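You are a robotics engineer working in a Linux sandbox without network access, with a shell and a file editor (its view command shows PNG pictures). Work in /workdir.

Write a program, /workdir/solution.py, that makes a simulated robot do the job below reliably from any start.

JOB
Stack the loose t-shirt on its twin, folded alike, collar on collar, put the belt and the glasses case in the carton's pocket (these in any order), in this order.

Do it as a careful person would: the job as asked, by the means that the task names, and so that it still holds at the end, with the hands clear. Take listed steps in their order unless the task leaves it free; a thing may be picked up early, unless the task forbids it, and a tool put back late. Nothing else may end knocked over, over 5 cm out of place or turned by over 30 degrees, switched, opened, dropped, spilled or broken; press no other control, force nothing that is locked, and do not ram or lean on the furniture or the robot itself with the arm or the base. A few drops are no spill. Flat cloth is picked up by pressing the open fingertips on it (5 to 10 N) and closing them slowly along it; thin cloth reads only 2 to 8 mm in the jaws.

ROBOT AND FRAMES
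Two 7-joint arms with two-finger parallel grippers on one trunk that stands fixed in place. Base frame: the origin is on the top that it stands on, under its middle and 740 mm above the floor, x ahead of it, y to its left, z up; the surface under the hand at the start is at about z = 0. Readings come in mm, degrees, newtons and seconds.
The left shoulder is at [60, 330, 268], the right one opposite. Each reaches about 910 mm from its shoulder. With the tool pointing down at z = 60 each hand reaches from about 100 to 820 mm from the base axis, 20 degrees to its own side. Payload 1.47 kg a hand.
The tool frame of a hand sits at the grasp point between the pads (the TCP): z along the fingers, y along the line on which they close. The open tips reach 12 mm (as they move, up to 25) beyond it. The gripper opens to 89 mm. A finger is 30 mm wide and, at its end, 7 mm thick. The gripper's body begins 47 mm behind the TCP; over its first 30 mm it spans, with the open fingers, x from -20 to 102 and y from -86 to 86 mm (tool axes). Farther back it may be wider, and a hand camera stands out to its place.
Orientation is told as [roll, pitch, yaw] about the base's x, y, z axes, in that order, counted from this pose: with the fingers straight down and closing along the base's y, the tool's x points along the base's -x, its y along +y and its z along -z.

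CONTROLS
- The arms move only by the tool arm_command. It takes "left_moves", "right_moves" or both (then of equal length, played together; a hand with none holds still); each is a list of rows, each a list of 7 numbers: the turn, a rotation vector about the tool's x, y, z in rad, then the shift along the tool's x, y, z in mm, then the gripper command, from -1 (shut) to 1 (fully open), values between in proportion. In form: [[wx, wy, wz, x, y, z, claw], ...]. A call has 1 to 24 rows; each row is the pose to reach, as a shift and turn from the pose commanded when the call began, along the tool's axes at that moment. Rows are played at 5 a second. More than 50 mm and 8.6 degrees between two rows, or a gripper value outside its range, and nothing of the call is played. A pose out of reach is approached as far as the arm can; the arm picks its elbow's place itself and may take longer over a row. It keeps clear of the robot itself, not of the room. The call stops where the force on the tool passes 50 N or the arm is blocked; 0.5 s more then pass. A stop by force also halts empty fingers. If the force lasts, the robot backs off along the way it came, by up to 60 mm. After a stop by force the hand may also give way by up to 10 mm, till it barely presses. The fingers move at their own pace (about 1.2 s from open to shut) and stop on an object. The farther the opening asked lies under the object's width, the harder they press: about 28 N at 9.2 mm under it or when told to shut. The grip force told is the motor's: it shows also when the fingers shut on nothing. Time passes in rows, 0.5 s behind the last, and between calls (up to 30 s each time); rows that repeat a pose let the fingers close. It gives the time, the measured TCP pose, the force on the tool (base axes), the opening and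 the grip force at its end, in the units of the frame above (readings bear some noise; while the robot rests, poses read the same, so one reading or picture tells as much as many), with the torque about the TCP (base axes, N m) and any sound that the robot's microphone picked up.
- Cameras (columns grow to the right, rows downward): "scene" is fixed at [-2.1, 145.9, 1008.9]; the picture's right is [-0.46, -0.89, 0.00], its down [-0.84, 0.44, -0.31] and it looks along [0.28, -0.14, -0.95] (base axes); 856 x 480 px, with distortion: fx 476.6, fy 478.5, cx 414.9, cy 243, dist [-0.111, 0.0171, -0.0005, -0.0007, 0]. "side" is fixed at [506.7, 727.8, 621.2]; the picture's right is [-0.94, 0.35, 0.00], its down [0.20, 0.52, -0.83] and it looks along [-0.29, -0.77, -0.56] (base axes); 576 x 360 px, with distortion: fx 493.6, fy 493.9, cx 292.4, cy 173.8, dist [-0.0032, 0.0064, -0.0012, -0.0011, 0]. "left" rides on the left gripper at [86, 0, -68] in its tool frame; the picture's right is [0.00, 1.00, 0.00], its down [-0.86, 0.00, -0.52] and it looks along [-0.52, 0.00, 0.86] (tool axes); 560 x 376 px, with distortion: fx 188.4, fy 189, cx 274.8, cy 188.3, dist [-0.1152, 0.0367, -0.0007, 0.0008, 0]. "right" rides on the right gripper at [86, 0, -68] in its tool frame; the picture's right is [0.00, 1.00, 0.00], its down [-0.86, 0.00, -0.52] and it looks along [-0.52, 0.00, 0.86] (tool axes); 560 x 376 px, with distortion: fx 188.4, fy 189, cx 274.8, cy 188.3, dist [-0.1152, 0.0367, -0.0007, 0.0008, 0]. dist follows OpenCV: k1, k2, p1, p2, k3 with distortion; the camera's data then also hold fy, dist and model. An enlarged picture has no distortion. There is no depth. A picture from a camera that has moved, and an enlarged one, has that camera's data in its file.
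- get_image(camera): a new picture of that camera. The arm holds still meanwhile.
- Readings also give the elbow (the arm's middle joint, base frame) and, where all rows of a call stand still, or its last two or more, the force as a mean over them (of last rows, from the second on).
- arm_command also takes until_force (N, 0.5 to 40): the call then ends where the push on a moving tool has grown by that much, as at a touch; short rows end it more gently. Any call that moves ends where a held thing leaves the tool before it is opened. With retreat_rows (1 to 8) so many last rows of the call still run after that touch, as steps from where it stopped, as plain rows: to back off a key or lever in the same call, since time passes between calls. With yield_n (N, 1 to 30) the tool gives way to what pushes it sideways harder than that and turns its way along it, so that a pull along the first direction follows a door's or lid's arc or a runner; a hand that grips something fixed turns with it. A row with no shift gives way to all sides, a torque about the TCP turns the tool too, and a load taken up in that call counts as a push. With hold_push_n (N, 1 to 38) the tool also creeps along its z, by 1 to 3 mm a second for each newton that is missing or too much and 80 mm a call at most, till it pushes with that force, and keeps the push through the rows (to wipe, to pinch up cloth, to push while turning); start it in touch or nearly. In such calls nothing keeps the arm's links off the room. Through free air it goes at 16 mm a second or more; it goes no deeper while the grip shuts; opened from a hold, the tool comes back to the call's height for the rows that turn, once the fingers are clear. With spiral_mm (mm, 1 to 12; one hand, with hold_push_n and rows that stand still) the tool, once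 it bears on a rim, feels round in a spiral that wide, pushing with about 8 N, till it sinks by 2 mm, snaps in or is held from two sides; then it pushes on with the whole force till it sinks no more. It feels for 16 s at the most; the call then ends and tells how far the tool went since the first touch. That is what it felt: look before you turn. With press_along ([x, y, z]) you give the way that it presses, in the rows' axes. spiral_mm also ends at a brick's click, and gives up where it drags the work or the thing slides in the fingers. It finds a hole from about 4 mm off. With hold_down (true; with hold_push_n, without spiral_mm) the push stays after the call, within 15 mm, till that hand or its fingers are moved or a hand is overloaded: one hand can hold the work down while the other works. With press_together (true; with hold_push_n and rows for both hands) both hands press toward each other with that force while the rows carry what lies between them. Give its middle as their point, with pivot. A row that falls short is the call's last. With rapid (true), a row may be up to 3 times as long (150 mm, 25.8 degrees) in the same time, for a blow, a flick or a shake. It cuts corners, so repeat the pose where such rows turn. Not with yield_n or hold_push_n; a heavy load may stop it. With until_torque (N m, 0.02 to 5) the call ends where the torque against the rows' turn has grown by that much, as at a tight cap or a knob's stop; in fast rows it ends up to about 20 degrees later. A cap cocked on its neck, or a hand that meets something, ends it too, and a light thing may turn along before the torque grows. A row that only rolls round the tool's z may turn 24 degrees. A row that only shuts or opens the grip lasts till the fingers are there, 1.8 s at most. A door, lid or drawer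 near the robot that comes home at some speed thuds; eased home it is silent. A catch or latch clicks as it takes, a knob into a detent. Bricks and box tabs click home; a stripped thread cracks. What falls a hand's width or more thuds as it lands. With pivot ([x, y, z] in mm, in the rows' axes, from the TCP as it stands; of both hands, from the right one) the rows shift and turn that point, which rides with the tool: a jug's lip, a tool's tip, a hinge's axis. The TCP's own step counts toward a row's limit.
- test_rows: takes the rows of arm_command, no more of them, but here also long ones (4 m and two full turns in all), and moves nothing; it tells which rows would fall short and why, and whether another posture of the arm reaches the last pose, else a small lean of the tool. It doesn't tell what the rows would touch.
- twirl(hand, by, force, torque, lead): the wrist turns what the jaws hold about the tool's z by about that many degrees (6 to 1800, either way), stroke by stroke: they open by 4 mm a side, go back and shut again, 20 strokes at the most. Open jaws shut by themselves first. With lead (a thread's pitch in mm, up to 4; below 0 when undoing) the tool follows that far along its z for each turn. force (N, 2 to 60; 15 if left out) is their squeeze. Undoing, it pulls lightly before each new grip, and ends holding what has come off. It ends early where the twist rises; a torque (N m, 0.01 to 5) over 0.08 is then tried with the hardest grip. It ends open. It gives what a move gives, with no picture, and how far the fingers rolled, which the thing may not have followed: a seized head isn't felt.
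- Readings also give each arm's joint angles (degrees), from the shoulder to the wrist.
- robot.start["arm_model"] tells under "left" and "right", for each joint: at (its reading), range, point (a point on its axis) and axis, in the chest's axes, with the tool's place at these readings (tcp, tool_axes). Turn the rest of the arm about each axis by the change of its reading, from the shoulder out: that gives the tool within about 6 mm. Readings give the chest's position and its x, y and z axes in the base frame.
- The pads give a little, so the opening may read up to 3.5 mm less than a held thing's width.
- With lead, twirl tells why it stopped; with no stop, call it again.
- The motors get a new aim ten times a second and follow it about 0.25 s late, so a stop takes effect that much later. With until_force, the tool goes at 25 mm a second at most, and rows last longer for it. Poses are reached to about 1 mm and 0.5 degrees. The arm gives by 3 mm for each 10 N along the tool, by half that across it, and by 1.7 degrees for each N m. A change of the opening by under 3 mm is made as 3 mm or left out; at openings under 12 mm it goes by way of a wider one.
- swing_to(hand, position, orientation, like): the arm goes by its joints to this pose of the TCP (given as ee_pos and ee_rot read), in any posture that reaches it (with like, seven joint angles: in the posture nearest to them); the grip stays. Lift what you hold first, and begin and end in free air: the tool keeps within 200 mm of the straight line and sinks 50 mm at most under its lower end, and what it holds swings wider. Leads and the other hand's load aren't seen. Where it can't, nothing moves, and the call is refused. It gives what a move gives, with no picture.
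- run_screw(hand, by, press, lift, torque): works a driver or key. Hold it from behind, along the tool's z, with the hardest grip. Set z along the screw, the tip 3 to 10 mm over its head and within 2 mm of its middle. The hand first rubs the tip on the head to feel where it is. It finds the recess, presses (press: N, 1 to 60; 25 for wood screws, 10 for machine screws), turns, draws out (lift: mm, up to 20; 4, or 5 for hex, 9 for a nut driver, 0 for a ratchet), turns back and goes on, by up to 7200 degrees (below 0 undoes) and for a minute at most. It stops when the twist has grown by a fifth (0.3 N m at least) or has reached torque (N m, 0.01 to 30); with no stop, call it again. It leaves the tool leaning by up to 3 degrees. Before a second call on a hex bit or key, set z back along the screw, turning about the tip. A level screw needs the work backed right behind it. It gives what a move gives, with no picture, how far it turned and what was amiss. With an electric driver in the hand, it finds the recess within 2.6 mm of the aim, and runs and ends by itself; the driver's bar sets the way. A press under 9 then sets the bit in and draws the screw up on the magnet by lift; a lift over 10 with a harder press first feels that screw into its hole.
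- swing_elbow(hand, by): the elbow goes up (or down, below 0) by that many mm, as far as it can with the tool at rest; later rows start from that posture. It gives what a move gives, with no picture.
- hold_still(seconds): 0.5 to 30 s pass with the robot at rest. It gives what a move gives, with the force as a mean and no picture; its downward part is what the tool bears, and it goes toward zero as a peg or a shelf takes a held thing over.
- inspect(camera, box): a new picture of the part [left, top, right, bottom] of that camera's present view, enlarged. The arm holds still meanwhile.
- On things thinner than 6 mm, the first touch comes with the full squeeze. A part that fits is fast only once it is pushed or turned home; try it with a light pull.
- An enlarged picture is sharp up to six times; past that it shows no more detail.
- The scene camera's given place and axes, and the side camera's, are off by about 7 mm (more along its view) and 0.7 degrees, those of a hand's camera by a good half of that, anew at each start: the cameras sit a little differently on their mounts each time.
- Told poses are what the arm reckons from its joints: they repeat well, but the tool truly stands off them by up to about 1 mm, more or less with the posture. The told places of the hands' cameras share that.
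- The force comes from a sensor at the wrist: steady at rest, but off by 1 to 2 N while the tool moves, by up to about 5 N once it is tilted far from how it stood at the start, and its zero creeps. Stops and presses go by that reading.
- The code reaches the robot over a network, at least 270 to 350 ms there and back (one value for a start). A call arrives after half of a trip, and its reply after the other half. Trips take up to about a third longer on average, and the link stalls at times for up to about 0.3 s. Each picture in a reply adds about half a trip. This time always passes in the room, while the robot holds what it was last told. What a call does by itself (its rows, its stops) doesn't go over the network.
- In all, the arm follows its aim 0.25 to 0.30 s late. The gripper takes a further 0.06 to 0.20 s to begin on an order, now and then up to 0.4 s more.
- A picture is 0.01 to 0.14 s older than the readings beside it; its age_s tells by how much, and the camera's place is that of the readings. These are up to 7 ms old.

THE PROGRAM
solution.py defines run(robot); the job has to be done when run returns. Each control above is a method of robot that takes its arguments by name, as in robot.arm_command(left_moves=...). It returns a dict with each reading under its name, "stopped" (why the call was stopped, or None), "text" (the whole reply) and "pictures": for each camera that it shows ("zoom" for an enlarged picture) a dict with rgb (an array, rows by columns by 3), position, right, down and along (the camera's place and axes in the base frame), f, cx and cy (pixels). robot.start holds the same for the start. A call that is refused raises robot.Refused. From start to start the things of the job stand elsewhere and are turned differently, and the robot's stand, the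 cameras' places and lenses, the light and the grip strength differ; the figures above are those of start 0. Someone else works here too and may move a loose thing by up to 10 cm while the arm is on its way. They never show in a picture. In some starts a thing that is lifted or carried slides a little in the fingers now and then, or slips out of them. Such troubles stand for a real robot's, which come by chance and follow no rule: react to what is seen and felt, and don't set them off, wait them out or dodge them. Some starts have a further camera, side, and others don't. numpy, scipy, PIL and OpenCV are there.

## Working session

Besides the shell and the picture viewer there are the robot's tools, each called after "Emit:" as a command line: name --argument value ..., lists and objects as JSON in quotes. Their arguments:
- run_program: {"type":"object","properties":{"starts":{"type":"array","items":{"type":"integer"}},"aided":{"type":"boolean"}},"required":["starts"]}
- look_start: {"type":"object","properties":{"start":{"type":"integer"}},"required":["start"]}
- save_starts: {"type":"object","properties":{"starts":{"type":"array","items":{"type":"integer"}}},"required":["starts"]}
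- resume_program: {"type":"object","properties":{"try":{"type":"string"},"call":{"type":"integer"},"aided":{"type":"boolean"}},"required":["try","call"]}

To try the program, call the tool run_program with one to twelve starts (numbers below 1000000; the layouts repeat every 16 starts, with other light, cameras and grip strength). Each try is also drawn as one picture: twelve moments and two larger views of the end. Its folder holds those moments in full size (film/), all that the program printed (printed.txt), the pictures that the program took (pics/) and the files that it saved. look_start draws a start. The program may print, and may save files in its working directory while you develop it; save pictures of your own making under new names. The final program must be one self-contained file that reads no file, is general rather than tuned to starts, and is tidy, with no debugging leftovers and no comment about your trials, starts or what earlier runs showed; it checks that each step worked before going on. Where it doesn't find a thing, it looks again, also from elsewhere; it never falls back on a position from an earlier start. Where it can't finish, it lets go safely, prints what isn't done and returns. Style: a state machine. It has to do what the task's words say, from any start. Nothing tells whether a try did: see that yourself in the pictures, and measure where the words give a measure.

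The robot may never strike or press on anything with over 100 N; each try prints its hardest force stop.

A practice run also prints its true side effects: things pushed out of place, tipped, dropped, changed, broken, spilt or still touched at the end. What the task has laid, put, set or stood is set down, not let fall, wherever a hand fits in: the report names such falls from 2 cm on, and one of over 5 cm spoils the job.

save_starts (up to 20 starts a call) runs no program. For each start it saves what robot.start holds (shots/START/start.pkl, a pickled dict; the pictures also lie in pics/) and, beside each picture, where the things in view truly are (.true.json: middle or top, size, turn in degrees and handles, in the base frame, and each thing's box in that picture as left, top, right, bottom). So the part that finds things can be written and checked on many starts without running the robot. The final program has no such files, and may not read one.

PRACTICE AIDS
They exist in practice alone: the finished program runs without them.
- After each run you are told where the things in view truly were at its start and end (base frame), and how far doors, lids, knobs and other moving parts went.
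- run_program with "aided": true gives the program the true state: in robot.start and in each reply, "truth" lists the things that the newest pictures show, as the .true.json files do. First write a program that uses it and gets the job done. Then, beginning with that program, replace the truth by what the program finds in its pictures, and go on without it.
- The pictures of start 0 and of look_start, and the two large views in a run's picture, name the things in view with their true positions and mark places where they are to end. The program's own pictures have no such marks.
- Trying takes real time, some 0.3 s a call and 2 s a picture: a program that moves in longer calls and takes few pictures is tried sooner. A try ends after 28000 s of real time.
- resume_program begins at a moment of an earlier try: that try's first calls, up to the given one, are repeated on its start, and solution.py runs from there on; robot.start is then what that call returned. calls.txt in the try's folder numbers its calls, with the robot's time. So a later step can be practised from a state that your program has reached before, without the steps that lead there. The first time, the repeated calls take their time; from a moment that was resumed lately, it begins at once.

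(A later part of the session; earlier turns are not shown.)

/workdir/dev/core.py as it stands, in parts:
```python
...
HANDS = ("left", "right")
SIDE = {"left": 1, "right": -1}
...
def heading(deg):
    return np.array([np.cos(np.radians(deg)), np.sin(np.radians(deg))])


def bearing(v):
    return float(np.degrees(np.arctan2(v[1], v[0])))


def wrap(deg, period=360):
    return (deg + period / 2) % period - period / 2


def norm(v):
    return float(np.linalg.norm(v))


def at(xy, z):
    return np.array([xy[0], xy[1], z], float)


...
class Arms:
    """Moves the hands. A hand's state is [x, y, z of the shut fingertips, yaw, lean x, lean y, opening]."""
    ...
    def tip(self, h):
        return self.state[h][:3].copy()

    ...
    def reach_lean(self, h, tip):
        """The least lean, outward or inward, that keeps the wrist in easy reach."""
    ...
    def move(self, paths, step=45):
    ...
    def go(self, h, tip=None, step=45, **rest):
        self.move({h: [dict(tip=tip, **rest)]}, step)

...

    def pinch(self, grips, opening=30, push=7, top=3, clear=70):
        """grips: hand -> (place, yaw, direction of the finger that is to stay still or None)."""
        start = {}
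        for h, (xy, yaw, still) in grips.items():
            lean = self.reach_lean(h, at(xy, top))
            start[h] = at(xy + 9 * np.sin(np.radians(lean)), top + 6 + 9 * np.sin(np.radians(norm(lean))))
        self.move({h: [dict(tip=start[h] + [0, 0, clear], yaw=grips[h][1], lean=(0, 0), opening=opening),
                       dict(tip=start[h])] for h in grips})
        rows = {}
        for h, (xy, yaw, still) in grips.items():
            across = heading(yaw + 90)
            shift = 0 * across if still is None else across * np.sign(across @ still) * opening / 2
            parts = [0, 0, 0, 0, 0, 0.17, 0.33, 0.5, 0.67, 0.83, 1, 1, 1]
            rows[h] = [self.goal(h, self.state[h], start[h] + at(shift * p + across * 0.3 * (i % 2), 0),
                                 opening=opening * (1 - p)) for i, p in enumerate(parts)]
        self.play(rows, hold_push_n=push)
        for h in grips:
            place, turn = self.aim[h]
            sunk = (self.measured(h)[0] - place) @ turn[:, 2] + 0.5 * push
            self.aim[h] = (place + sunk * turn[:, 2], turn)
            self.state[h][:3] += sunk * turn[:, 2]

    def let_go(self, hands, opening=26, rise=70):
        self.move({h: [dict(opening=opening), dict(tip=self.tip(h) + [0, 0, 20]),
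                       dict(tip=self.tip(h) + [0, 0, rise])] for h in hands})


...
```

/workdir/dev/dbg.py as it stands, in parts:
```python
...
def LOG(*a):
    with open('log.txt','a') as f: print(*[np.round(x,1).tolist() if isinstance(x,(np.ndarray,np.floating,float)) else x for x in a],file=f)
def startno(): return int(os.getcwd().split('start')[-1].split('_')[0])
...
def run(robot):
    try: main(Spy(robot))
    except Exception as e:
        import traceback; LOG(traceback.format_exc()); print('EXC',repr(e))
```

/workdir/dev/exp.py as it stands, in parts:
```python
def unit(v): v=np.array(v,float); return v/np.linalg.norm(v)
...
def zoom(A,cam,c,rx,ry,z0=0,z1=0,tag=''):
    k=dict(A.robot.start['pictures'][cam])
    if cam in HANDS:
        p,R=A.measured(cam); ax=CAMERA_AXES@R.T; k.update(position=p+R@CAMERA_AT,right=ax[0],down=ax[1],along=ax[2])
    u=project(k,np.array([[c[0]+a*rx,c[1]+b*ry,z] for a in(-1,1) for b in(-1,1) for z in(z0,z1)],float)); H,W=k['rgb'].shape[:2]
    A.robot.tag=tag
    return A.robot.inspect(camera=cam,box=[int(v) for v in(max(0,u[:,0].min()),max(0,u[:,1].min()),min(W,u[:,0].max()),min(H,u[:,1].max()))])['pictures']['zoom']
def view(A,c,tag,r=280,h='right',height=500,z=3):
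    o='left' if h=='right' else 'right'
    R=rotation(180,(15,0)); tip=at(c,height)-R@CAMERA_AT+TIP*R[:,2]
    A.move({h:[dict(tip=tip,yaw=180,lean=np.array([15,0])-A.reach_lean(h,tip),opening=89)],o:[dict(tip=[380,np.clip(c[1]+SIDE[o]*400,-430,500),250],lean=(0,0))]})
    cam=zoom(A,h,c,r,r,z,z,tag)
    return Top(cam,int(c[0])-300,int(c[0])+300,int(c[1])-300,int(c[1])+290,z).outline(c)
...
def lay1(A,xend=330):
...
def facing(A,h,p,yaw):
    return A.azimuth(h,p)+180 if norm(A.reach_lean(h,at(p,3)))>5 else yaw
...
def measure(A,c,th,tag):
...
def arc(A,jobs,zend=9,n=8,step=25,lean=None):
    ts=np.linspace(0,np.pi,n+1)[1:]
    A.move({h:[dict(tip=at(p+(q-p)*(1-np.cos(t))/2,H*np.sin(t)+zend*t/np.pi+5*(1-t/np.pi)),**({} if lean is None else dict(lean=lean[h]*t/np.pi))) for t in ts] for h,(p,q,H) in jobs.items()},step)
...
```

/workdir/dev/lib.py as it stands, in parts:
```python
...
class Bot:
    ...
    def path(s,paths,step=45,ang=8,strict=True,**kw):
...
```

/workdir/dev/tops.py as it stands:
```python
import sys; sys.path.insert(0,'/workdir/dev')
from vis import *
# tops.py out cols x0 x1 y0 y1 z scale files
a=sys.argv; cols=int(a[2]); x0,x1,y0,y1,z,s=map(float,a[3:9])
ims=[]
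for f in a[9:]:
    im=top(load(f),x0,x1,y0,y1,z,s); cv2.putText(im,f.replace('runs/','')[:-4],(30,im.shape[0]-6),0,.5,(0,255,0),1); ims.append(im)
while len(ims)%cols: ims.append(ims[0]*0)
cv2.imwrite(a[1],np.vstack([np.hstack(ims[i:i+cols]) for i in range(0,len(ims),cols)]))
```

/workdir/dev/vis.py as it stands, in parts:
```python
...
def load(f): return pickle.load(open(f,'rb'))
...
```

View /workdir/v/b.png

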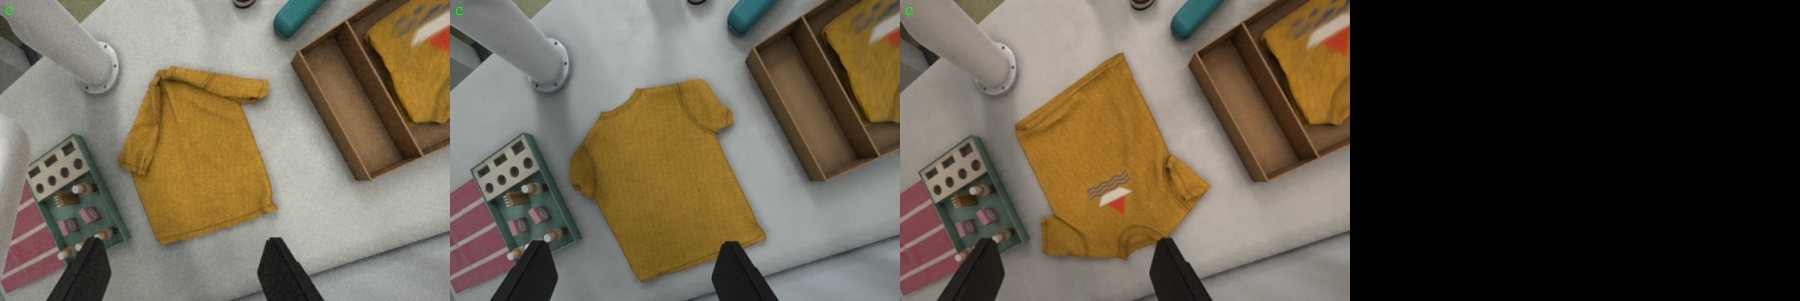

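```bash
cd /workdir && cat > dev/e8.py <<'EOF'

def lay2(A,yc,th,H,v):
    view(A,[420,yc],'a')
    oc=np.array(A.robot.truth['yellow t-shirt']['own_corners'])[:,:2]
    u=unit(oc[0]-oc[1]); w=np.array([u[1],-u[0]]); a=bearing(w)
    P={'left':oc[0]-u*15-w*10,'right':oc[1]+u*15-w*10}
    A.pinch({h:(P[h],facing(A,h,P[h],a+90*SIDE[h]),None) for h in HANDS},30)
    d=norm(P['left']-P['right'])/2; m=(P['left']+P['right'])/2
    w=heading(th); u=heading(th+90); dy={h:A.state[h][3]+th-a for h in HANDS}
    pt=lambda h,s,z:dict(tip=at(H+s*w+SIDE[h]*d*u,z))
    A.move({h:[dict(tip=at(P[h]-[60,0],130)),dict(pt(h,-230,380),yaw=dy[h]),pt(h,-280,465)] for h in HANDS})
    tail=[(-200,205),(-95,95),(-35,28),(-18,10)]
    if v==0: W=[(-440,465),(-370,395)]
    elif v==1:
        A.move({h:[pt(h,-470,455)]+[{}]*8 for h in HANDS}); W=[(-380,390)]
    elif v==2: W=[(-470,460),(-380,400)]
    else:
        A.move({h:[pt(h,-440,450)]+[{}]*8 for h in HANDS}); W=[(-380,395)]
    A.move({h:[pt(h,s,z) for s,z in W+tail] for h in HANDS})
    A.let_go(HANDS)
def slide_off(A,dirs,opening=24):
    A.move({h:[dict(opening=opening),dict(tip=A.tip(h)+at(dirs[h]*16,14)),dict(tip=A.tip(h)+at(dirs[h]*30,80))] for h in dirs})
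def flap(A,S,W,a,sg,F=88,op=30,lean=0,push=7,V=65):
    u=heading(a+90); w=heading(a)
    row=S[abs(S[:,1]-(432-V))<4]; U=min((sg*row[:,0]).max()-op/2-5,185)
    G={'right':(sg*U,432-V),'left':(sg*(157-op/2-5),20)}; P={h:W(*G[h]) for h in HANDS}
    yaw={h:facing(A,h,P[h],a+180) for h in HANDS}
    if sg>0: yaw['right']=a
    LOG('flap',G,yaw)
    A.move({h:[dict(tip=at(P[h],200),yaw=yaw[h],lean=(0,0))] for h in HANDS})
    A.pinch({h:(P[h],yaw[h],(-sg*u+(w if h=='right' else -w)*.8)) for h in HANDS},op,push)
    jobs={}
    for h in HANDS:
        p=A.tip(h)[:2]; U=(p-W(0,0))@u
        jobs[h]=(p,p+2*(sg*F-U)*u,.8*abs(U-sg*F))
    arc(A,jobs,zend=14,lean={h:sg*u*lean-(A.reach_lean(h,at(jobs[h][1],14))@u)*u*(lean>0) for h in HANDS})
    if lean: slide_off(A,{h:-sg*u for h in HANDS})
    else: A.let_go(HANDS)
def strip(A,c,th,tag):
    P=view(A,c,tag,z=8)
    a=th+wrap(cv2.minAreaRect(P.astype(np.float32))[2]-th,90)
    w=heading(a); u=heading(a+90); hem=(P@w).max()-3; L=hem-(P@w).min()-3
    far=P[P@w>hem-60]; uc=((far@u).max()+(far@u).min())/2
    LOG('strip',a,L,np.ptp(P@u),np.ptp(far@u))
    return (lambda U,V: u*(U+uc)+w*(hem-V)),a,L,np.ptp(far@u)
def half(A,W,a,L,wd,v):
    u=heading(a+90); w=heading(a); op=28
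    if v==0:
        d=max(wd/2-22,62); P={h:W(SIDE[h]*d,op/2+5) for h in HANDS}
        yaw={h:a+90*SIDE[h] for h in HANDS}; ln={h:-SIDE[h]*u*30 for h in HANDS}; still={h:-w for h in HANDS}
    else:
        d=max(wd/2-op/2-4,66); P={h:W(SIDE[h]*d,18) for h in HANDS}
        yaw={h:a+180 for h in HANDS}; ln={h:-SIDE[h]*u*10 for h in HANDS}; still={h:-SIDE[h]*u for h in HANDS}
    A.move({h:[dict(tip=at(P[h]+SIDE[h]*u*90,200),yaw=yaw[h],lean=ln[h],opening=op)] for h in HANDS})
    A.pinch({h:(P[h],yaw[h],still[h],ln[h]) for h in HANDS},op,7,top=5)
    jobs={}
    for h in HANDS:
        p=A.tip(h)[:2]; V=(W(0,0)-p)@w
        jobs[h]=(p,p-w*(L-2*V-12),150)
    arc(A,jobs,zend=25,n=10,step=35)
    A.let_go(HANDS)
    A.move({h:[dict(tip=A.tip(h)+at(SIDE[h]*u*60+w*80,100),lean=(0,0))] for h in HANDS})
def carry(A,c,th,v):
    P=view(A,c,'e',z=12)
    a=th+wrap(cv2.minAreaRect(P.astype(np.float32))[2]-th,90)
    w=heading(a); u=heading(a+90); far=(P@w).max()-3; near=(P@w).min()+3; L=far-near
    uc=((P@u).max()+(P@u).min())/2
    LOG('packet',a,L,np.ptp(P@u))
    T=A.robot.truth['folded yellow t-shirt']; C=np.array(T['middle'][:2]); b=T.get('turn_deg',T.get('turn',T.get('turned',-90)))+90; e=heading(b)
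    A.go('right',[350,-430,250],lean=(0,0))
    sg=-1 if v==2 else 1; op=[40,60,45][v]
    p=u*uc+w*(far-op/2-4 if sg>0 else near+op/2+10)
    A.go('left',at(p,200),yaw=a+90,lean=(0,0))
    A.pinch({'left':(p,a+90,-sg*w)},op,9,top=10)
    p=A.tip('left')[:2]
    A.move({'left':[dict(tip=at(p-sg*w*45,110)),dict(tip=at(p-sg*w*120,210)),dict(tip=at(p-sg*w*140,310))]},35)
    A.robot.tag='h'; zoom(A,'scene',p-sg*w*140,130,130,60,330,'h')
    A.move({'left':[dict(tip=at(C+sg*e*160,300),yaw=b+90)]+[{}]*5},35)
    A.move({'left':[dict(tip=at(C+sg*e*160,265)),dict(tip=at(C+sg*e*60,195)),dict(tip=at(C-sg*e*50,90),lean=sg*e*15),dict(tip=at(C-sg*e*(L/2-op/2),42),lean=sg*e*25)]},30)
    slide_off(A,{'left':-sg*e},36)
    view(A,C,'f',r=200,h='left',height=450,z=30)
def main(robot):
    A=Arms(robot); v=startno()//16
    yc=lay1(A)
    th=float(np.interp(yc,[-200,100],[20,0])); H=np.array([np.interp(yc,[-200,100],[610,660]),yc+88*th/20])
    lay2(A,yc,th,H,v%4)
    c=H-200*heading(th)
    S,W,a=measure(A,c,th,'b')
    kw=[dict(op=30,lean=30),dict(op=24,lean=30),dict(op=24,lean=0)][v%3]
    flap(A,S,W,a,-1,**kw)
    flap(A,S,W,a,1,**kw)
    half(A,*strip(A,c,th,'d'),v//2%2)
    carry(A,c-100*heading(th),th,v%3)
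EOF
python3 - <<'EOF'
import re
s=open('/workdir/dev/core.py').read()
old=s[s.index("    def pinch("):s.index("        rows = {}\n        for h, (xy, yaw, still) in grips")]
new='''    def pinch(self, grips, opening=30, push=7, top=3, clear=70):
        """grips: hand -> (place, yaw, direction of the finger that is to stay still or None)."""
        start, extra = {}, {}
        for h, (xy, yaw, still, *want) in grips.items():
            lean = self.reach_lean(h, at(xy, top))
            extra[h] = want[0] - lean if want else np.zeros(2)
            lean = lean + extra[h]
            start[h] = at(xy + 9 * np.sin(np.radians(lean)), top + 6 + 9 * np.sin(np.radians(norm(lean))))
        self.move({h: [dict(tip=start[h] + [0, 0, clear], yaw=grips[h][1], lean=extra[h], opening=opening),
                       dict(tip=start[h])] for h in grips})
'''
s=s.replace(old,new).replace("for h, (xy, yaw, still) in grips.items():\n            across","for h, (xy, yaw, still, *want) in grips.items():\n            across")
open('/workdir/dev/core.py','w').write(s)
EOF
python3 -c "
import json,glob
d=json.load(open(glob.glob('/workdir/shots/0/pics/*scene.true.json')[0]))
print([t for t in (d if isinstance(d,list) else d['things']) if 'folded' in t['name']])"
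cat dev/core.py dev/dbg.py dev/exp.py dev/e8.py > solution.py
```

```text
[{'name': 'folded yellow t-shirt', 'centre': [437.0, 269.0, 14.0], 'size': [189.0, 229.0, 21.0], 'yaw': -88.0, 'tilt': 0, 'foot_top_z': [4.0, 25.0], 'box': [219, 184, 324, 293]}]
```

```bash
cd /workdir && sed -i "s/C=np.array(T\['middle'\]\[:2\]); b=T.get('turn_deg',T.get('turn',T.get('turned',-90)))+90/C=np.array(T['centre'][:2]); b=T['yaw']+90/" dev/e8.py && cat dev/core.py dev/dbg.py dev/exp.py dev/e8.py > solution.py
cat > dev/mock.py <<'EOF'
# offline smoke test: mock.py startno rundir
import sys,os,pickle,glob,json,numpy as np
from scipy.spatial.transform import Rotation as R
n=int(sys.argv[1]); rd=os.path.abspath(sys.argv[2])
os.makedirs('/tmp/m/x_start%d'%n,exist_ok=True); os.chdir('/tmp/m/x_start%d'%n); open('log.txt','w')
D=np.diag([-1.,1,-1])
class M:
    class Refused(Exception): pass
    def __init__(s):
        s.start=pickle.load(open('/workdir/shots/%d/start.pkl'%(n%16),'rb'))
        tr={}
        for f in glob.glob('/workdir/shots/%d/pics/*.true.json'%(n%16)):
            d=json.load(open(f))
            for t in (d if isinstance(d,list) else d['things']): tr[t['name']]=t
        s.start['truth']=list(tr.values())
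        s.r={k:v for k,v in s.start.items() if k not in('pictures','truth','arm_model')}; s.r['text']=''; s.r['stopped']=None
        s.pics=sorted(glob.glob(rd+'/p*.pkl')); s.k=0
    def arm_command(s,**kw):
        for h in('left','right'):
            m=kw.get(h+'_moves')
            if not m: continue
            m=np.array(m); assert len(m)<=24
            z=np.vstack([np.zeros(7),m]); assert np.linalg.norm(np.diff(z[:,3:6],axis=0),axis=1).max()<50
            A=R.from_euler('xyz',s.r[h+'_ee_rot'],degrees=True).as_matrix()@D
            s.r[h+'_ee_pos']=(np.array(s.r[h+'_ee_pos'])+A@m[-1,3:6]).tolist()
            if 'hold_push_n' in kw: s.r[h+'_ee_pos']=(np.array(s.r[h+'_ee_pos'])-A[:,2]*kw['hold_push_n']*0).tolist()
            s.r[h+'_ee_rot']=R.from_matrix(A@R.from_rotvec(m[-1,:3]).as_matrix()@D).as_euler('xyz',degrees=True).tolist()
            s.r[h+'_opening']=round(max(3,(m[-1,6]+1)*44.4),1); s.r[h+'_contact_force']=[0,-1 if h=='left' else 1,0]
        s.r['time_s']+=len(m or kw.get('left_moves'))*.2+.9
        return dict(s.r)
    def swing_to(s,hand,position,orientation,like=None):
        s.r[hand+'_ee_pos']=position; s.r[hand+'_ee_rot']=orientation; return dict(s.r)
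    def hold_still(s,**k): return dict(s.r)
    def inspect(s,camera,box):
        p=pickle.load(open(s.pics[min(s.k,len(s.pics)-1)],'rb')); s.k+=1
        return dict(s.r,pictures={'zoom':p},truth=p['truth'])
    def get_image(s,camera): return dict(s.r,pictures={camera:s.start['pictures'][camera]})
sys.path.insert(0,'/workdir'); import solution
solution.Arms.arrived=lambda s,h:True
solution.run(M()); print(''.join(open('log.txt').readlines()[-int(os.environ.get('N',3)):])[:3000])
EOF
for n in 0 16 32 48; do N=1 python3 dev/mock.py $n runs/009_start0 | cut -c1-150; done
```

```text
EXC ValueError('The truth value of an array with more than one element is ambiguous. Use a.any() or a.all()')


EXC ValueError('The truth value of an array with more than one element is ambiguous. Use a.any() or a.all()')


EXC ValueError('The truth value of an array with more than one element is ambiguous. Use a.any() or a.all()')


EXC ValueError('The truth value of an array with more than one element is ambiguous. Use a.any() or a.all()')
```

```bash
cd /workdir && sed -i "s/len(m or kw.get('left_moves'))/len(kw.get('right_moves') or kw.get('left_moves'))/" dev/mock.py; for n in 0 16 32 48; do N=1 python3 dev/mock.py $n runs/009_start0 | cut -c1-150; done
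```

```text
51 inspect left p051f [[[587, -82, 20], [593, -151, 21], [305, -222, 14], [277, -152, 25]], [244, -244, 2], [[253, -341, 11], [622, -172, 3], [578, -4

52 inspect left p052f [[[587, -82, 20], [593, -151, 21], [305, -222, 14], [277, -152, 25]], [244, -244, 2], [[253, -341, 11], [622, -172, 3], [578, -4

51 inspect left p051f [[[587, -82, 20], [593, -151, 21], [305, -222, 14], [277, -152, 25]], [244, -244, 2], [[253, -341, 11], [622, -172, 3], [578, -4

52 inspect left p052f [[[587, -82, 20], [593, -151, 21], [305, -222, 14], [277, -152, 25]], [244, -244, 2], [[253, -341, 11], [622, -172, 3], [578, -4
```

Emit:
run_program --starts '[0,16,32,48,64,80,8,24]' --aided true

```text
start 0: the program ran to its end; ended at 100 s after 29 calls; force stops 0; side effects: ret tee is still touched; picture: runs/010_start0/film.png
truly, at the start (base frame, mm): yellow t-shirt middle [536.0, -81.0, 30.0], its own corners (two of the hem, then the upper outer ends) [[505.0, -103.0, 7.0], [533.0, -100.0, 1.0], [609.0, -153.0, 1.0], [488.0, 11.0, 1.0]], the middle of its top edge [573.0, -47.0, 1.0], 21% lying open; belt middle [129.0, 42.0, 13.0], turned -114.0 degrees; carton's pocket top [446.0, 108.0, 4.0], turned -88.0 degrees; glasses case middle [225.0, 121.0, 18.0], turned 17.0 degrees; returns carton middle [441.0, 227.0, 23.0], turned -88.0 degrees; folded yellow t-shirt middle [437.0, 269.0, 14.0], turned -88.0 degrees; scrap tray middle [378.0, 517.0, 20.0], turned -90.0 degrees
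truly, at the end (base frame, mm): yellow t-shirt middle [410.0, -178.0, 11.0], its own corners (two of the hem, then the upper outer ends) [[597.0, -32.0, 39.0], [596.0, -130.0, 10.0], [368.0, -326.0, 1.0], [289.0, -96.0, 2.0]], the middle of its top edge [223.0, -248.0, 2.0], 54% lying open; belt middle [129.0, 42.0, 13.0], turned -114.0 degrees; carton's pocket top [446.0, 108.0, 4.0], turned -88.0 degrees; glasses case middle [225.0, 121.0, 18.0], turned 17.0 degrees; returns carton middle [441.0, 227.0, 23.0], turned -88.0 degrees; little bottle middle [324.0, -497.0, 39.0], turned -45.0 degrees; folded yellow t-shirt middle [437.0, 269.0, 14.0], turned -88.0 degrees; soap middle [390.0, -525.0, 28.0], turned -82.0 degrees; little bottle middle [456.0, -501.0, 39.0], turned -120.0 degrees; gift box middle [338.0, -565.0, 17.0], turned 0.0 degrees; nail brush middle [324.0, -565.0, 35.0], turned -96.0 degrees; little bottle middle [456.0, -565.0, 39.0], turned -95.0 degrees; soap middle [390.0, -605.0, 28.0], turned -96.0 degrees
EXC Trouble('a move ended early: None')

start 16: the program ran to its end; ended at 109 s after 30 calls; force stops 0; side effects: ret tee is still touched; picture: runs/010_start16/film.png
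truly, at the start (base frame, mm): yellow t-shirt middle [536.0, -81.0, 30.0], its own corners (two of the hem, then the upper outer ends) [[505.0, -103.0, 7.0], [533.0, -100.0, 1.0], [609.0, -153.0, 1.0], [488.0, 11.0, 1.0]], the middle of its top edge [573.0, -47.0, 1.0], 21% lying open; belt middle [129.0, 42.0, 13.0], turned -114.0 degrees; carton's pocket top [446.0, 108.0, 4.0], turned -88.0 degrees; glasses case middle [225.0, 121.0, 18.0], turned 17.0 degrees; folded yellow t-shirt middle [437.0, 269.0, 14.0], turned -88.0 degrees; returns carton middle [441.0, 227.0, 23.0], turned -88.0 degrees; scrap tray middle [378.0, 517.0, 20.0], turned -90.0 degrees; blue roller middle [398.0, 654.0, 40.0], turned -90.0 degrees
truly, at the end (base frame, mm): yellow t-shirt middle [410.0, -185.0, 12.0], its own corners (two of the hem, then the upper outer ends) [[585.0, -36.0, 37.0], [623.0, -128.0, 10.0], [350.0, -300.0, 19.0], [273.0, -175.0, 23.0]], the middle of its top edge [227.0, -265.0, 2.0], 56% lying open; belt middle [129.0, 42.0, 13.0], turned -114.0 degrees; carton's pocket top [446.0, 108.0, 4.0], turned -88.0 degrees; glasses case middle [225.0, 121.0, 18.0], turned 17.0 degrees; little bottle middle [324.0, -497.0, 39.0], turned -45.0 degrees; returns carton middle [441.0, 227.0, 23.0], turned -88.0 degrees; soap middle [390.0, -525.0, 28.0], turned -82.0 degrees; little bottle middle [456.0, -501.0, 39.0], turned -120.0 degrees; gift box middle [338.0, -565.0, 17.0], turned 0.0 degrees; nail brush middle [324.0, -565.0, 35.0], turned -96.0 degrees; folded yellow t-shirt middle [437.0, 269.0, 14.0], turned -88.0 degrees; little bottle middle [456.0, -565.0, 39.0], turned -95.0 degrees; soap middle [390.0, -605.0, 28.0], turned -96.0 degrees
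EXC Trouble('a move ended early: None')

start 32: the program ran to its end; ended at 164 s after 54 calls; force stops 0; side effects: none; picture: runs/010_start32/film.png
truly, at the start (base frame, mm): yellow t-shirt middle [536.0, -81.0, 30.0], its own corners (two of the hem, then the upper outer ends) [[505.0, -103.0, 7.0], [533.0, -100.0, 1.0], [609.0, -153.0, 1.0], [488.0, 11.0, 1.0]], the middle of its top edge [573.0, -47.0, 1.0], 21% lying open; belt middle [129.0, 42.0, 13.0], turned -114.0 degrees; carton's pocket top [446.0, 108.0, 4.0], turned -88.0 degrees; glasses case middle [225.0, 121.0, 18.0], turned 17.0 degrees; returns carton middle [441.0, 227.0, 23.0], turned -88.0 degrees; folded yellow t-shirt middle [437.0, 269.0, 14.0], turned -88.0 degrees; little bottle middle [456.0, -501.0, 39.0], turned -120.0 degrees; little bottle middle [324.0, -497.0, 39.0], turned -45.0 degrees; soap middle [390.0, -525.0, 28.0], turned -82.0 degrees; little bottle middle [456.0, -565.0, 39.0], turned -95.0 degrees
truly, at the end (base frame, mm): yellow t-shirt middle [362.0, 228.0, 41.0], its own corners (two of the hem, then the upper outer ends) [[504.0, 346.0, 49.0], [512.0, 257.0, 65.0], [289.0, 126.0, 47.0], [363.0, 140.0, 50.0]], the middle of its top edge [250.0, 153.0, 35.0], 30% lying open; belt middle [129.0, 42.0, 13.0], turned -114.0 degrees; carton's pocket top [446.0, 108.0, 4.0], turned -88.0 degrees; glasses case middle [225.0, 121.0, 18.0], turned 17.0 degrees; folded yellow t-shirt middle [437.0, 269.0, 14.0], turned -88.0 degrees; returns carton middle [441.0, 227.0, 23.0], turned -88.0 degrees; scrap tray middle [378.0, 517.0, 20.0], turned -90.0 degrees; little bottle middle [324.0, -497.0, 39.0], turned -45.0 degrees; little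 bottle middle [456.0, -501.0, 39.0], turned -120.0 degrees

start 48: the program ran to its end; ended at 101 s after 30 calls; force stops 0; side effects: ret tee is still touched; picture: runs/010_start48/film.png
truly, at the start (base frame, mm): yellow t-shirt middle [536.0, -81.0, 30.0], its own corners (two of the hem, then the upper outer ends) [[505.0, -103.0, 7.0], [533.0, -100.0, 1.0], [609.0, -153.0, 1.0], [488.0, 11.0, 1.0]], the middle of its top edge [573.0, -47.0, 1.0], 21% lying open; belt middle [129.0, 42.0, 13.0], turned -114.0 degrees; carton's pocket top [446.0, 108.0, 4.0], turned -88.0 degrees; glasses case middle [225.0, 121.0, 18.0], turned 17.0 degrees; returns carton middle [441.0, 227.0, 23.0], turned -88.0 degrees; folded yellow t-shirt middle [437.0, 269.0, 14.0], turned -88.0 degrees; little bottle middle [324.0, -497.0, 39.0], turned -45.0 degrees
truly, at the end (base frame, mm): yellow t-shirt middle [407.0, -191.0, 12.0], its own corners (two of the hem, then the upper outer ends) [[591.0, -38.0, 35.0], [614.0, -145.0, 19.0], [348.0, -298.0, 10.0], [262.0, -151.0, 14.0]], the middle of its top edge [225.0, -271.0, 2.0], 49% lying open; belt middle [129.0, 42.0, 13.0], turned -114.0 degrees; carton's pocket top [446.0, 108.0, 4.0], turned -88.0 degrees; glasses case middle [225.0, 121.0, 18.0], turned 17.0 degrees; little bottle middle [324.0, -497.0, 39.0], turned -45.0 degrees; returns carton middle [441.0, 227.0, 23.0], turned -88.0 degrees; soap middle [390.0, -525.0, 28.0], turned -82.0 degrees; little bottle middle [456.0, -501.0, 39.0], turned -120.0 degrees; gift box middle [338.0, -565.0, 17.0], turned 0.0 degrees; nail brush middle [324.0, -565.0, 35.0], turned -96.0 degrees; folded yellow t-shirt middle [437.0, 269.0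, 14.0], turned -88.0 degrees; little bottle middle [456.0, -565.0, 39.0], turned -95.0 degrees; soap middle [390.0, -605.0, 28.0], turned -96.0 degrees
EXC Trouble('a move ended early: None')

start 64: the program ran to its end; ended at 105 s after 30 calls; force stops 0; side effects: ret tee is still touched; picture: runs/010_start64/film.png
truly, at the start (base frame, mm): yellow t-shirt middle [536.0, -81.0, 30.0], its own corners (two of the hem, then the upper outer ends) [[505.0, -103.0, 7.0], [533.0, -100.0, 1.0], [609.0, -153.0, 1.0], [488.0, 12.0, 1.0]], the middle of its top edge [573.0, -47.0, 1.0], 21% lying open; belt middle [129.0, 42.0, 13.0], turned -114.0 degrees; carton's pocket top [445.0, 108.0, 4.0], turned -88.0 degrees; glasses case middle [225.0, 121.0, 18.0], turned 17.0 degrees; folded yellow t-shirt middle [437.0, 269.0, 14.0], turned -88.0 degrees; returns carton middle [441.0, 227.0, 23.0], turned -88.0 degrees; scrap tray middle [378.0, 517.0, 20.0], turned -90.0 degrees
truly, at the end (base frame, mm): yellow t-shirt middle [421.0, -172.0, 11.0], its own corners (two of the hem, then the upper outer ends) [[596.0, -41.0, 39.0], [608.0, -140.0, 33.0], [393.0, -353.0, 3.0], [290.0, -72.0, 1.0]], the middle of its top edge [236.0, -250.0, 2.0], 59% lying open; belt middle [129.0, 42.0, 13.0], turned -114.0 degrees; carton's pocket top [445.0, 108.0, 4.0], turned -88.0 degrees; glasses case middle [225.0, 121.0, 18.0], turned 17.0 degrees; returns carton middle [441.0, 227.0, 23.0], turned -88.0 degrees; little bottle middle [324.0, -497.0, 39.0], turned -45.0 degrees; folded yellow t-shirt middle [437.0, 269.0, 14.0], turned -88.0 degrees; soap middle [390.0, -525.0, 28.0], turned -82.0 degrees; little bottle middle [456.0, -501.0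, 39.0], turned -120.0 degrees; gift box middle [338.0, -565.0, 17.0], turned 0.0 degrees; nail brush middle [324.0, -565.0, 35.0], turned -96.0 degrees; little bottle middle [456.0, -565.0, 39.0], turned -95.0 degrees; soap middle [390.0, -605.0, 28.0], turned -96.0 degrees
EXC Trouble('a move ended early: None')

start 80: the program ran to its end; ended at 176 s after 54 calls; force stops 0; side effects: none; picture: runs/010_start80/film.png
truly, at the start (base frame, mm): yellow t-shirt middle [536.0, -81.0, 30.0], its own corners (two of the hem, then the upper outer ends) [[505.0, -103.0, 7.0], [533.0, -100.0, 1.0], [609.0, -153.0, 1.0], [488.0, 11.0, 1.0]], the middle of its top edge [573.0, -47.0, 1.0], 21% lying open; belt middle [129.0, 42.0, 13.0], turned -114.0 degrees; carton's pocket top [446.0, 108.0, 4.0], turned -88.0 degrees; glasses case middle [225.0, 121.0, 18.0], turned 17.0 degrees; folded yellow t-shirt middle [437.0, 269.0, 14.0], turned -88.0 degrees; returns carton middle [441.0, 227.0, 23.0], turned -88.0 degrees; scrap tray middle [378.0, 517.0, 20.0], turned -90.0 degrees
truly, at the end (base frame, mm): yellow t-shirt middle [363.0, 200.0, 39.0], its own corners (two of the hem, then the upper outer ends) [[439.0, 281.0, 44.0], [540.0, 230.0, 52.0], [353.0, 136.0, 47.0], [240.0, 167.0, 8.0]], the middle of its top edge [282.0, 53.0, 14.0], 37% lying open; belt middle [129.0, 42.0, 13.0], turned -114.0 degrees; carton's pocket top [446.0, 108.0, 4.0], turned -88.0 degrees; glasses case middle [225.0, 121.0, 18.0], turned 17.0 degrees; folded yellow t-shirt middle [437.0, 269.0, 14.0], turned -88.0 degrees; returns carton middle [441.0, 227.0, 23.0], turned -88.0 degrees; scrap tray middle [378.0, 517.0, 20.0], turned -90.0 degrees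; little bottle middle [324.0, -497.0, 39.0], turned -45.0 degrees; little bottle middle [456.0, -501.0, 39.0], turned -120.0 degrees

start 8: the program ran to its end; ended at 77 s after 23 calls; force stops 1, the hardest at 50 N; side effects: none; picture: runs/010_start8/film.png
truly, at the start (base frame, mm): yellow t-shirt middle [521.0, 205.0, 30.0], its own corners (two of the hem, then the upper outer ends) [[494.0, 179.0, 8.0], [521.0, 186.0, 1.0], [604.0, 144.0, 1.0], [461.0, 290.0, 1.0]], the middle of its top edge [553.0, 244.0, 1.0], 21% lying open; belt middle [141.0, 600.0, 13.0], turned 0.0 degrees; carton's pocket top [424.0, 409.0, 4.0], turned -91.0 degrees; glasses case middle [180.0, 440.0, 18.0], turned -99.0 degrees; little bottle middle [456.0, -201.0, 39.0], turned -120.0 degrees; little bottle middle [324.0, -197.0, 39.0], turned -45.0 degrees; soap middle [390.0, -225.0, 28.0], turned -82.0 degrees; little bottle middle [456.0, -265.0, 39.0], turned -95.0 degrees; nail brush middle [324.0, -265.0, 35.0], turned -96.0 degrees; scrap tray middle [378.0, 817.0, 20.0], turned -90.0 degrees; soap middle [390.0, -305.0, 28.0], turned -96.0 degrees; little bottle middle [456.0, -329.0, 39.0], turned -70.0 degrees; gift box middle [338.0, -265.0, 17.0], turned 0.0 degrees
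truly, at the end (base frame, mm): yellow t-shirt middle [450.0, 93.0, 6.0], its own corners (two of the hem, then the upper outer ends) [[650.0, 251.0, 4.0], [669.0, -45.0, 8.0], [377.0, -72.0, 1.0], [376.0, 272.0, 1.0]], the middle of its top edge [255.0, 95.0, 7.0], 87% lying open; belt middle [141.0, 600.0, 13.0], turned 0.0 degrees; carton's pocket top [424.0, 409.0, 4.0], turned -91.0 degrees; glasses case middle [180.0, 440.0, 18.0], turned -99.0 degrees; little bottle middle [324.0, -197.0, 39.0], turned -45.0 degrees; soap middle [390.0, -225.0, 28.0], turned -82.0 degrees; little bottle middle [456.0, -201.0, 39.0], turned -120.0 degrees; nail brush middle [324.0, -265.0, 35.0], turned -96.0 degrees; gift box middle [338.0, -265.0, 17.0], turned 0.0 degrees; little bottle middle [456.0, -265.0, 39.0], turned -95.0 degrees; soap middle [390.0, -305.0, 28.0], turned -96.0 degrees; little bottle middle [456.0, -329.0, 39.0], turned -70.0 degrees
EXC Trouble('a move ended early: stopped in row 4 (left hand): the force on the tool passed its limit at 50 N (the readings are from after the stop); the commanded pose is now the measured one')

start 24: the program ran to its end; ended at 175 s after 53 calls; force stops 0; side effects: none; picture: runs/010_start24/film.png
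truly, at the start (base frame, mm): yellow t-shirt middle [521.0, 205.0, 30.0], its own corners (two of the hem, then the upper outer ends) [[494.0, 179.0, 8.0], [521.0, 186.0, 1.0], [604.0, 144.0, 1.0], [461.0, 290.0, 1.0]], the middle of its top edge [553.0, 244.0, 1.0], 21% lying open; belt middle [141.0, 600.0, 13.0], turned 0.0 degrees; carton's pocket top [424.0, 409.0, 4.0], turned -91.0 degrees; glasses case middle [180.0, 440.0, 18.0], turned -99.0 degrees; little bottle middle [324.0, -197.0, 39.0], turned -45.0 degrees; little bottle middle [456.0, -201.0, 39.0], turned -120.0 degrees; soap middle [390.0, -225.0, 28.0], turned -82.0 degrees; nail brush middle [324.0, -265.0, 35.0], turned -96.0 degrees; little bottle middle [456.0, -265.0, 39.0], turned -95.0 degrees; scrap tray middle [378.0, 817.0, 20.0], turned -90.0 degrees
truly, at the end (base frame, mm): yellow t-shirt middle [380.0, 568.0, 48.0], its own corners (two of the hem, then the upper outer ends) [[451.0, 599.0, 27.0], [430.0, 527.0, 29.0], [394.0, 489.0, 49.0], [427.0, 644.0, 35.0]], the middle of its top edge [434.0, 565.0, 26.0], 19% lying open; belt middle [141.0, 600.0, 13.0], turned 0.0 degrees; carton's pocket top [424.0, 409.0, 4.0], turned -91.0 degrees; glasses case middle [180.0, 440.0, 18.0], turned -99.0 degrees; folded yellow t-shirt middle [423.0, 571.0, 14.0], turned -91.0 degrees; returns carton middle [425.0, 528.0, 23.0], turned -91.0 degrees; scrap tray middle [378.0, 817.0, 20.0], turned -90.0 degrees; little bottle middle [324.0, -197.0, 39.0], turned -45.0 degrees; little bottle middle [456.0, -201.0, 39.0], turned -120.0 degrees
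```

```bash
cd /workdir; for s in 0 16 8; do grep -B2 Traceback runs/010_start$s/log.txt | cut -c1-330; done; grep -h -E "^(frame|strip|packet)" runs/010_start{0,16,32,48,64,80,8,24}/log.txt; python3 dev/tops.py v/a.png 6 150 720 -470 80 3 0.5 $(for s in 0 16 32 48 64 80; do ls runs/010_start$s/p*b.pkl; done) runs/010_start{32,80}/p*d.pkl runs/010_start{32,80}/p*e.pkl; python3 dev/tops.py v/b.png 4 150 720 -170 380 3 0.5 runs/010_start8/p*b.pkl runs/010_start24/p*[bde].pkl;  python3 -c "
import cv2,numpy as np
a=cv2.imread('v/a.png');b=cv2.imread('v/b.png');b=np.pad(b,((0,0),(0,a.shape[1]-b.shape[1]),(0,0)));cv2.imwrite('v/a.png',np.vstack([a,b]))"
```

```text
28 push t=97.6 w=22 l[559,-2,26] F[-0.1,1.1,5.8] o2.8 j[34,39,0,96,0,44,54] r[229,-111,27] F[-0.9,0.4,8.1] o3.2 j[59,-9,-8,168,-4,21,-144]
29 arm_c t=99.8 w=21 l[577,-58,55] F[-0.4,0.0,-0.1] o2.5 j[42,73,-5,29,-5,96,60] r[255,-188,58] F[0.6,0.9,0.3] o2.8 j[62,-36,-56,176,-14,30,-175] left hand out of reach, approached as far as the arm can: row 6 (row 6: the arm is stretched; short by 9.0 mm and 2.0 degrees)
Traceback (most recent call last):
29 push t=105.7 w=20 l[558,1,27] F[-0.9,1.7,6.5] o3.3 j[34,39,-1,96,0,44,54] r[223,-94,27] F[-0.4,1.8,6.5] o3.3 j[57,-7,-1,166,-1,20,-144]
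30 arm_c t=108.6 w=17 l[579,-60,62] F[0.0,0.0,-0.3] o1.9 j[41,76,-5,21,-5,99,60] r[265,-212,73] F[-0.1,-0.2,0.0] o3.3 j[57,-42,-59,173,-20,40,-176] left hand out of reach, approached as far as the arm can: row 10 (row 10: the arm is stretched; short by 14.0 mm and 3.0 degrees)
Traceback (most recent call last):
22 arm_c t=75.3 w=4 l[644,-36,224] F[-0.1,0.0,-0.5] o25.5 j[36,45,-8,53,6,77,30] r[299,-41,224] F[0.1,-0.2,0.1] o88.9 j[35,-19,14,136,5,62,46]
23 arm_c t=76.8 w=1 l[644,-42,154] F[-0.1,-0.2,-0.6] o29.6 j[38,50,-10,56,8,73,29] r[298,-41,144] F[0.1,-0.4,-0.9] o30.0 j[34,-11,16,143,4,48,47] stops so far: 1, the hardest at 50 N stopped in row 4 (left hand): the force on the tool passed its limit at 50 N (the readings are from after the stop); the commanded pose is now the 
Traceback (most recent call last):
frame 19.7 544.4 -312.7 [-188.4, -3.0] [193.1, 422.5] 321.7
frame 20.5 542.2 -322.7 [-208.0, -3.0] [198.2, 436.3] 324.9
frame 19.7 529.0 -307.4 [-185.2, -3.0] [183.3, 417.2] 320.5
strip 15.3 412.4 335.3 185.3
packet 17.5 172.5 333.1
frame 21.6 529.0 -338.7 [-190.2, -3.0] [198.1, 429.1] 322.2
frame 19.8 547.4 -312.9 [-198.7, -3.0] [183.4, 419.2] 325.4
frame 19.8 532.6 -304.6 [-190.8, -3.0] [192.6, 432.5] 321.6
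strip 20.7 431.9 204.4 188.8
packet 21.4 204.7 201.9
frame 0.0 666.0 98.5 [-209.5, -3.0] [184.5, 417.0] 327.0
frame 0.0 660.0 99.5 [-203.5, -3.0] [204.5, 437.0] 325.0
strip 1.2 431.4 206.4 176.3
packet -2.8 204.9 199.3
```

View /workdir/v/a.png

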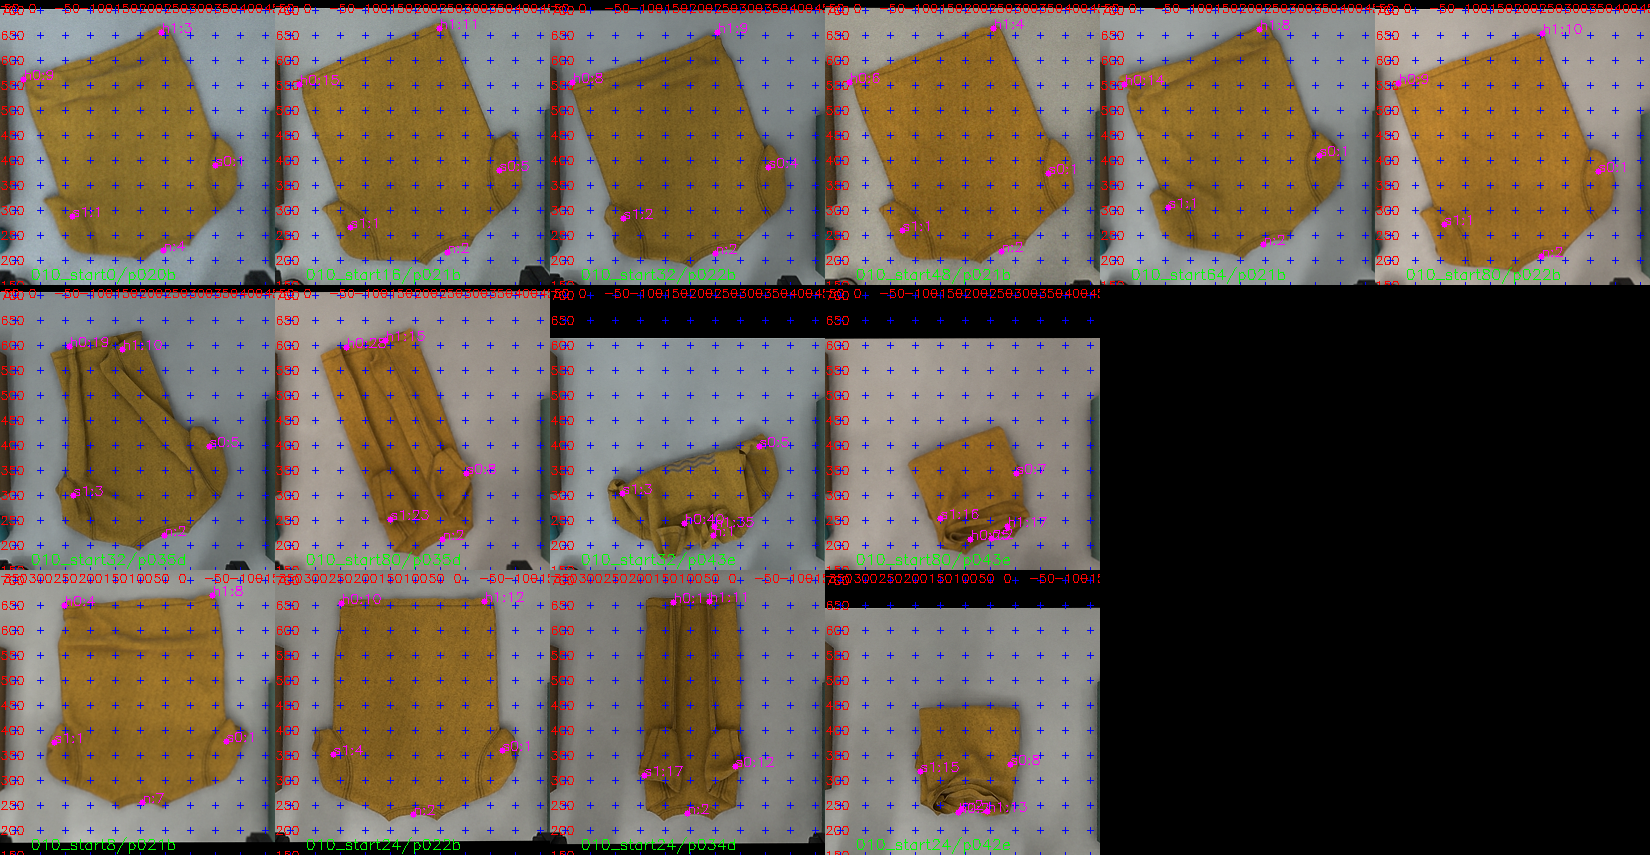

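```bash
cd /workdir && python3 - <<'EOF'
import pickle,cv2,glob,numpy as np
ims=[]
for s,t in [(24,'d'),(24,'e'),(24,'h'),(24,'f'),(80,'d'),(80,'e'),(80,'h'),(80,'f')]:
    p=pickle.load(open(glob.glob('runs/010_start%d/p*%s.pkl'%(s,t))[0],'rb')); im=p['rgb'][...,::-1]; h,w=im.shape[:2]; k=440/max(h,w)
    im=cv2.resize(im,None,fx=k,fy=k,interpolation=cv2.INTER_AREA); o=np.zeros((440,440,3),np.uint8); o[:im.shape[0],:im.shape[1]]=im; ims.append(o)
cv2.imwrite('v/a.png',np.vstack([np.hstack(ims[:4]),np.hstack(ims[4:])]))
EOF
grep -E "push" runs/010_start{24,80,32}/log.txt | cut -c11-170 | grep -v -E ":(4|7) push"; tail -9 runs/010_start24/log.txt | cut -c1-200
```

```text
tart24/log.txt:16 push t=57.7 w=68 l[597,177,27] F[-0.5,-0.1,6.3] o3.6 j[32,34,-17,107,14,41,-93] r[556,-79,27] F[-0.8,0.5,7.1] o2.8 j[12,34,17,108,-14,40,-45]
tart24/log.txt:25 push t=86.1 w=22 l[641,-32,27] F[0.3,-2.2,7.0] o4.8 j[37,57,-8,64,8,59,28] r[294,-46,27] F[0.0,-2.2,6.8] o2.8 j[38,6,12,150,-4,24,53]
tart24/log.txt:30 push t=103.4 w=22 l[642,228,27] F[0.1,1.6,6.5] o3.6 j[-4,39,16,98,-15,45,19] r[293,258,27] F[-0.2,1.4,6.9] o1.6 j[38,55,43,84,-41,57,-89]
tart24/log.txt:37 push t=126.0 w=19 l[630,167,32] F[1.9,-0.2,7.2] o4.8 j[10,37,-3,102,47,46,-116] r[632,28,33] F[1.0,0.1,8.1] o6.0 j[-132,-53,148,84,69,56,-107]
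tart24/log.txt:46 push t=154.8 w=21 l[382,93,29] F[1.7,0.2,9.7] o8.0 j[11,11,24,144,-10,26,-49]
tart80/log.txt:16 push t=61.1 w=68 l[596,-114,28] F[-0.6,0.0,6.3] o6.5 j[39,60,2,58,-2,61,-58] r[555,-378,28] F[-1.4,0.4,8.1] o5.9 j[-25,25,19,122,-14,35,-77]
tart80/log.txt:25 push t=90.0 w=20 l[625,-250,31] F[0.4,1.9,7.1] o2.4 j[46,70,0,49,0,34,1] r[309,-364,27] F[-0.3,-1.5,6.6] o1.6 j[-15,-14,9,173,6,21,-31]
tart80/log.txt:30 push t=106.2 w=20 l[544,8,27] F[-0.7,1.3,7.2] o2.4 j[43,37,-11,101,9,42,47] r[208,-87,27] F[-0.9,1.9,6.8] o4.1 j[58,-8,0,167,0,21,-142]
tart80/log.txt:38 push t=129.2 w=15 l[556,-40,32] F[1.4,0.8,6.9] o2.4 j[56,38,-23,108,76,28,-96] r[607,-180,31] F[1.6,0.9,6.6] o2.4 j[-8,41,16,97,23,53,-120]
tart80/log.txt:47 push t=155.2 w=20 l[262,-235,30] F[-2.2,0.3,9.3] o5.9 j[100,46,-36,94,34,50,-19]
tart32/log.txt:17 push t=57.1 w=61 l[586,-114,28] F[-1.3,-0.2,7.2] o4.8 j[38,58,3,62,-3,60,-55] r[554,-380,27] F[-0.8,-0.8,7.1] o5.6 j[-24,25,18,122,-13,34,-79]
tart32/log.txt:25 push t=81.8 w=22 l[621,-254,32] F[0.2,2.1,7.5] o3.2 j[46,70,0,49,-1,33,2] r[301,-354,27] F[0.1,-2.2,6.6] o0.4 j[-12,-16,8,175,6,22,-29]
tart32/log.txt:30 push t=97.7 w=26 l[541,2,28] F[0.1,0.4,6.6] o4.0 j[43,36,-10,101,8,42,48] r[214,-116,27] F[-1.3,1.2,6.9] o0.4 j[58,-12,-5,171,-3,21,-143]
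tart32/log.txt:38 push t=119.4 w=20 l[573,-58,30] F[-0.7,2.0,6.8] o5.2 j[44,43,-10,92,21,39,37] r[605,-180,27] F[-0.3,-2.4,7.3] o5.2 j[-6,36,21,105,-4,41,-1]
tart32/log.txt:47 push t=144.4 w=22 l[256,-229,33] F[-2.1,0.0,9.0] o8.8 j[78,38,-8,98,7,44,-6]
45 arm_c t=151.3 w=6 l[410,94,39] F[0.4,-0.7,0.2] o60.0 j[10,12,23,139,-10,30,-51]
46 push t=154.8 w=21 l[382,93,29] F[1.7,0.2,9.7] o8.0 j[11,11,24,144,-10,26,-49]
47 arm_c t=157.9 w=20 l[239,102,334] F[0.3,-0.5,-0.8] o7.6 j[20,-41,21,132,14,87,-57]
48 inspect scene p048h [[[214, 128, 150], [195, 62, 171], [233, 25, 240], [248, 184, 209]], [187, 101, 168], [[272, 25, 311], [286, 177, 298], [178, 161, 183], [174, 29, 183]], 340, 0.11]
49 arm_c t=163.8 w=29 l[582,568,324] F[0.5,-0.7,-0.9] o7.6 j[-6,22,-25,75,9,85,-121]
50 arm_c t=167.8 w=23 l[340,573,65] F[0.2,-0.4,1.5] o7.2 j[21,-13,-66,161,40,10,-176]
51 arm_c t=170.1 w=12 l[310,573,144] F[-0.1,-0.1,0.2] o36.4 j[-23,-30,-32,163,9,28,-152]
52 arm_c t=174.6 w=5 l[358,571,362] F[0.0,-0.3,-0.3] o88.8 j[-44,-28,0,125,11,72,-48] r[379,171,273] F[-0.2,0.0,-0.3] o88.8 j[17,37,61,76,-32,84,76]
53 inspect left p053f [[[451, 599, 27], [430, 527, 29], [394, 489, 49], [427, 644, 35]], [434, 565, 26], [[468, 516, 40], [488, 614, 35], [327, 654, 71], [309, 484, 53]], 88, 0.19]
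```

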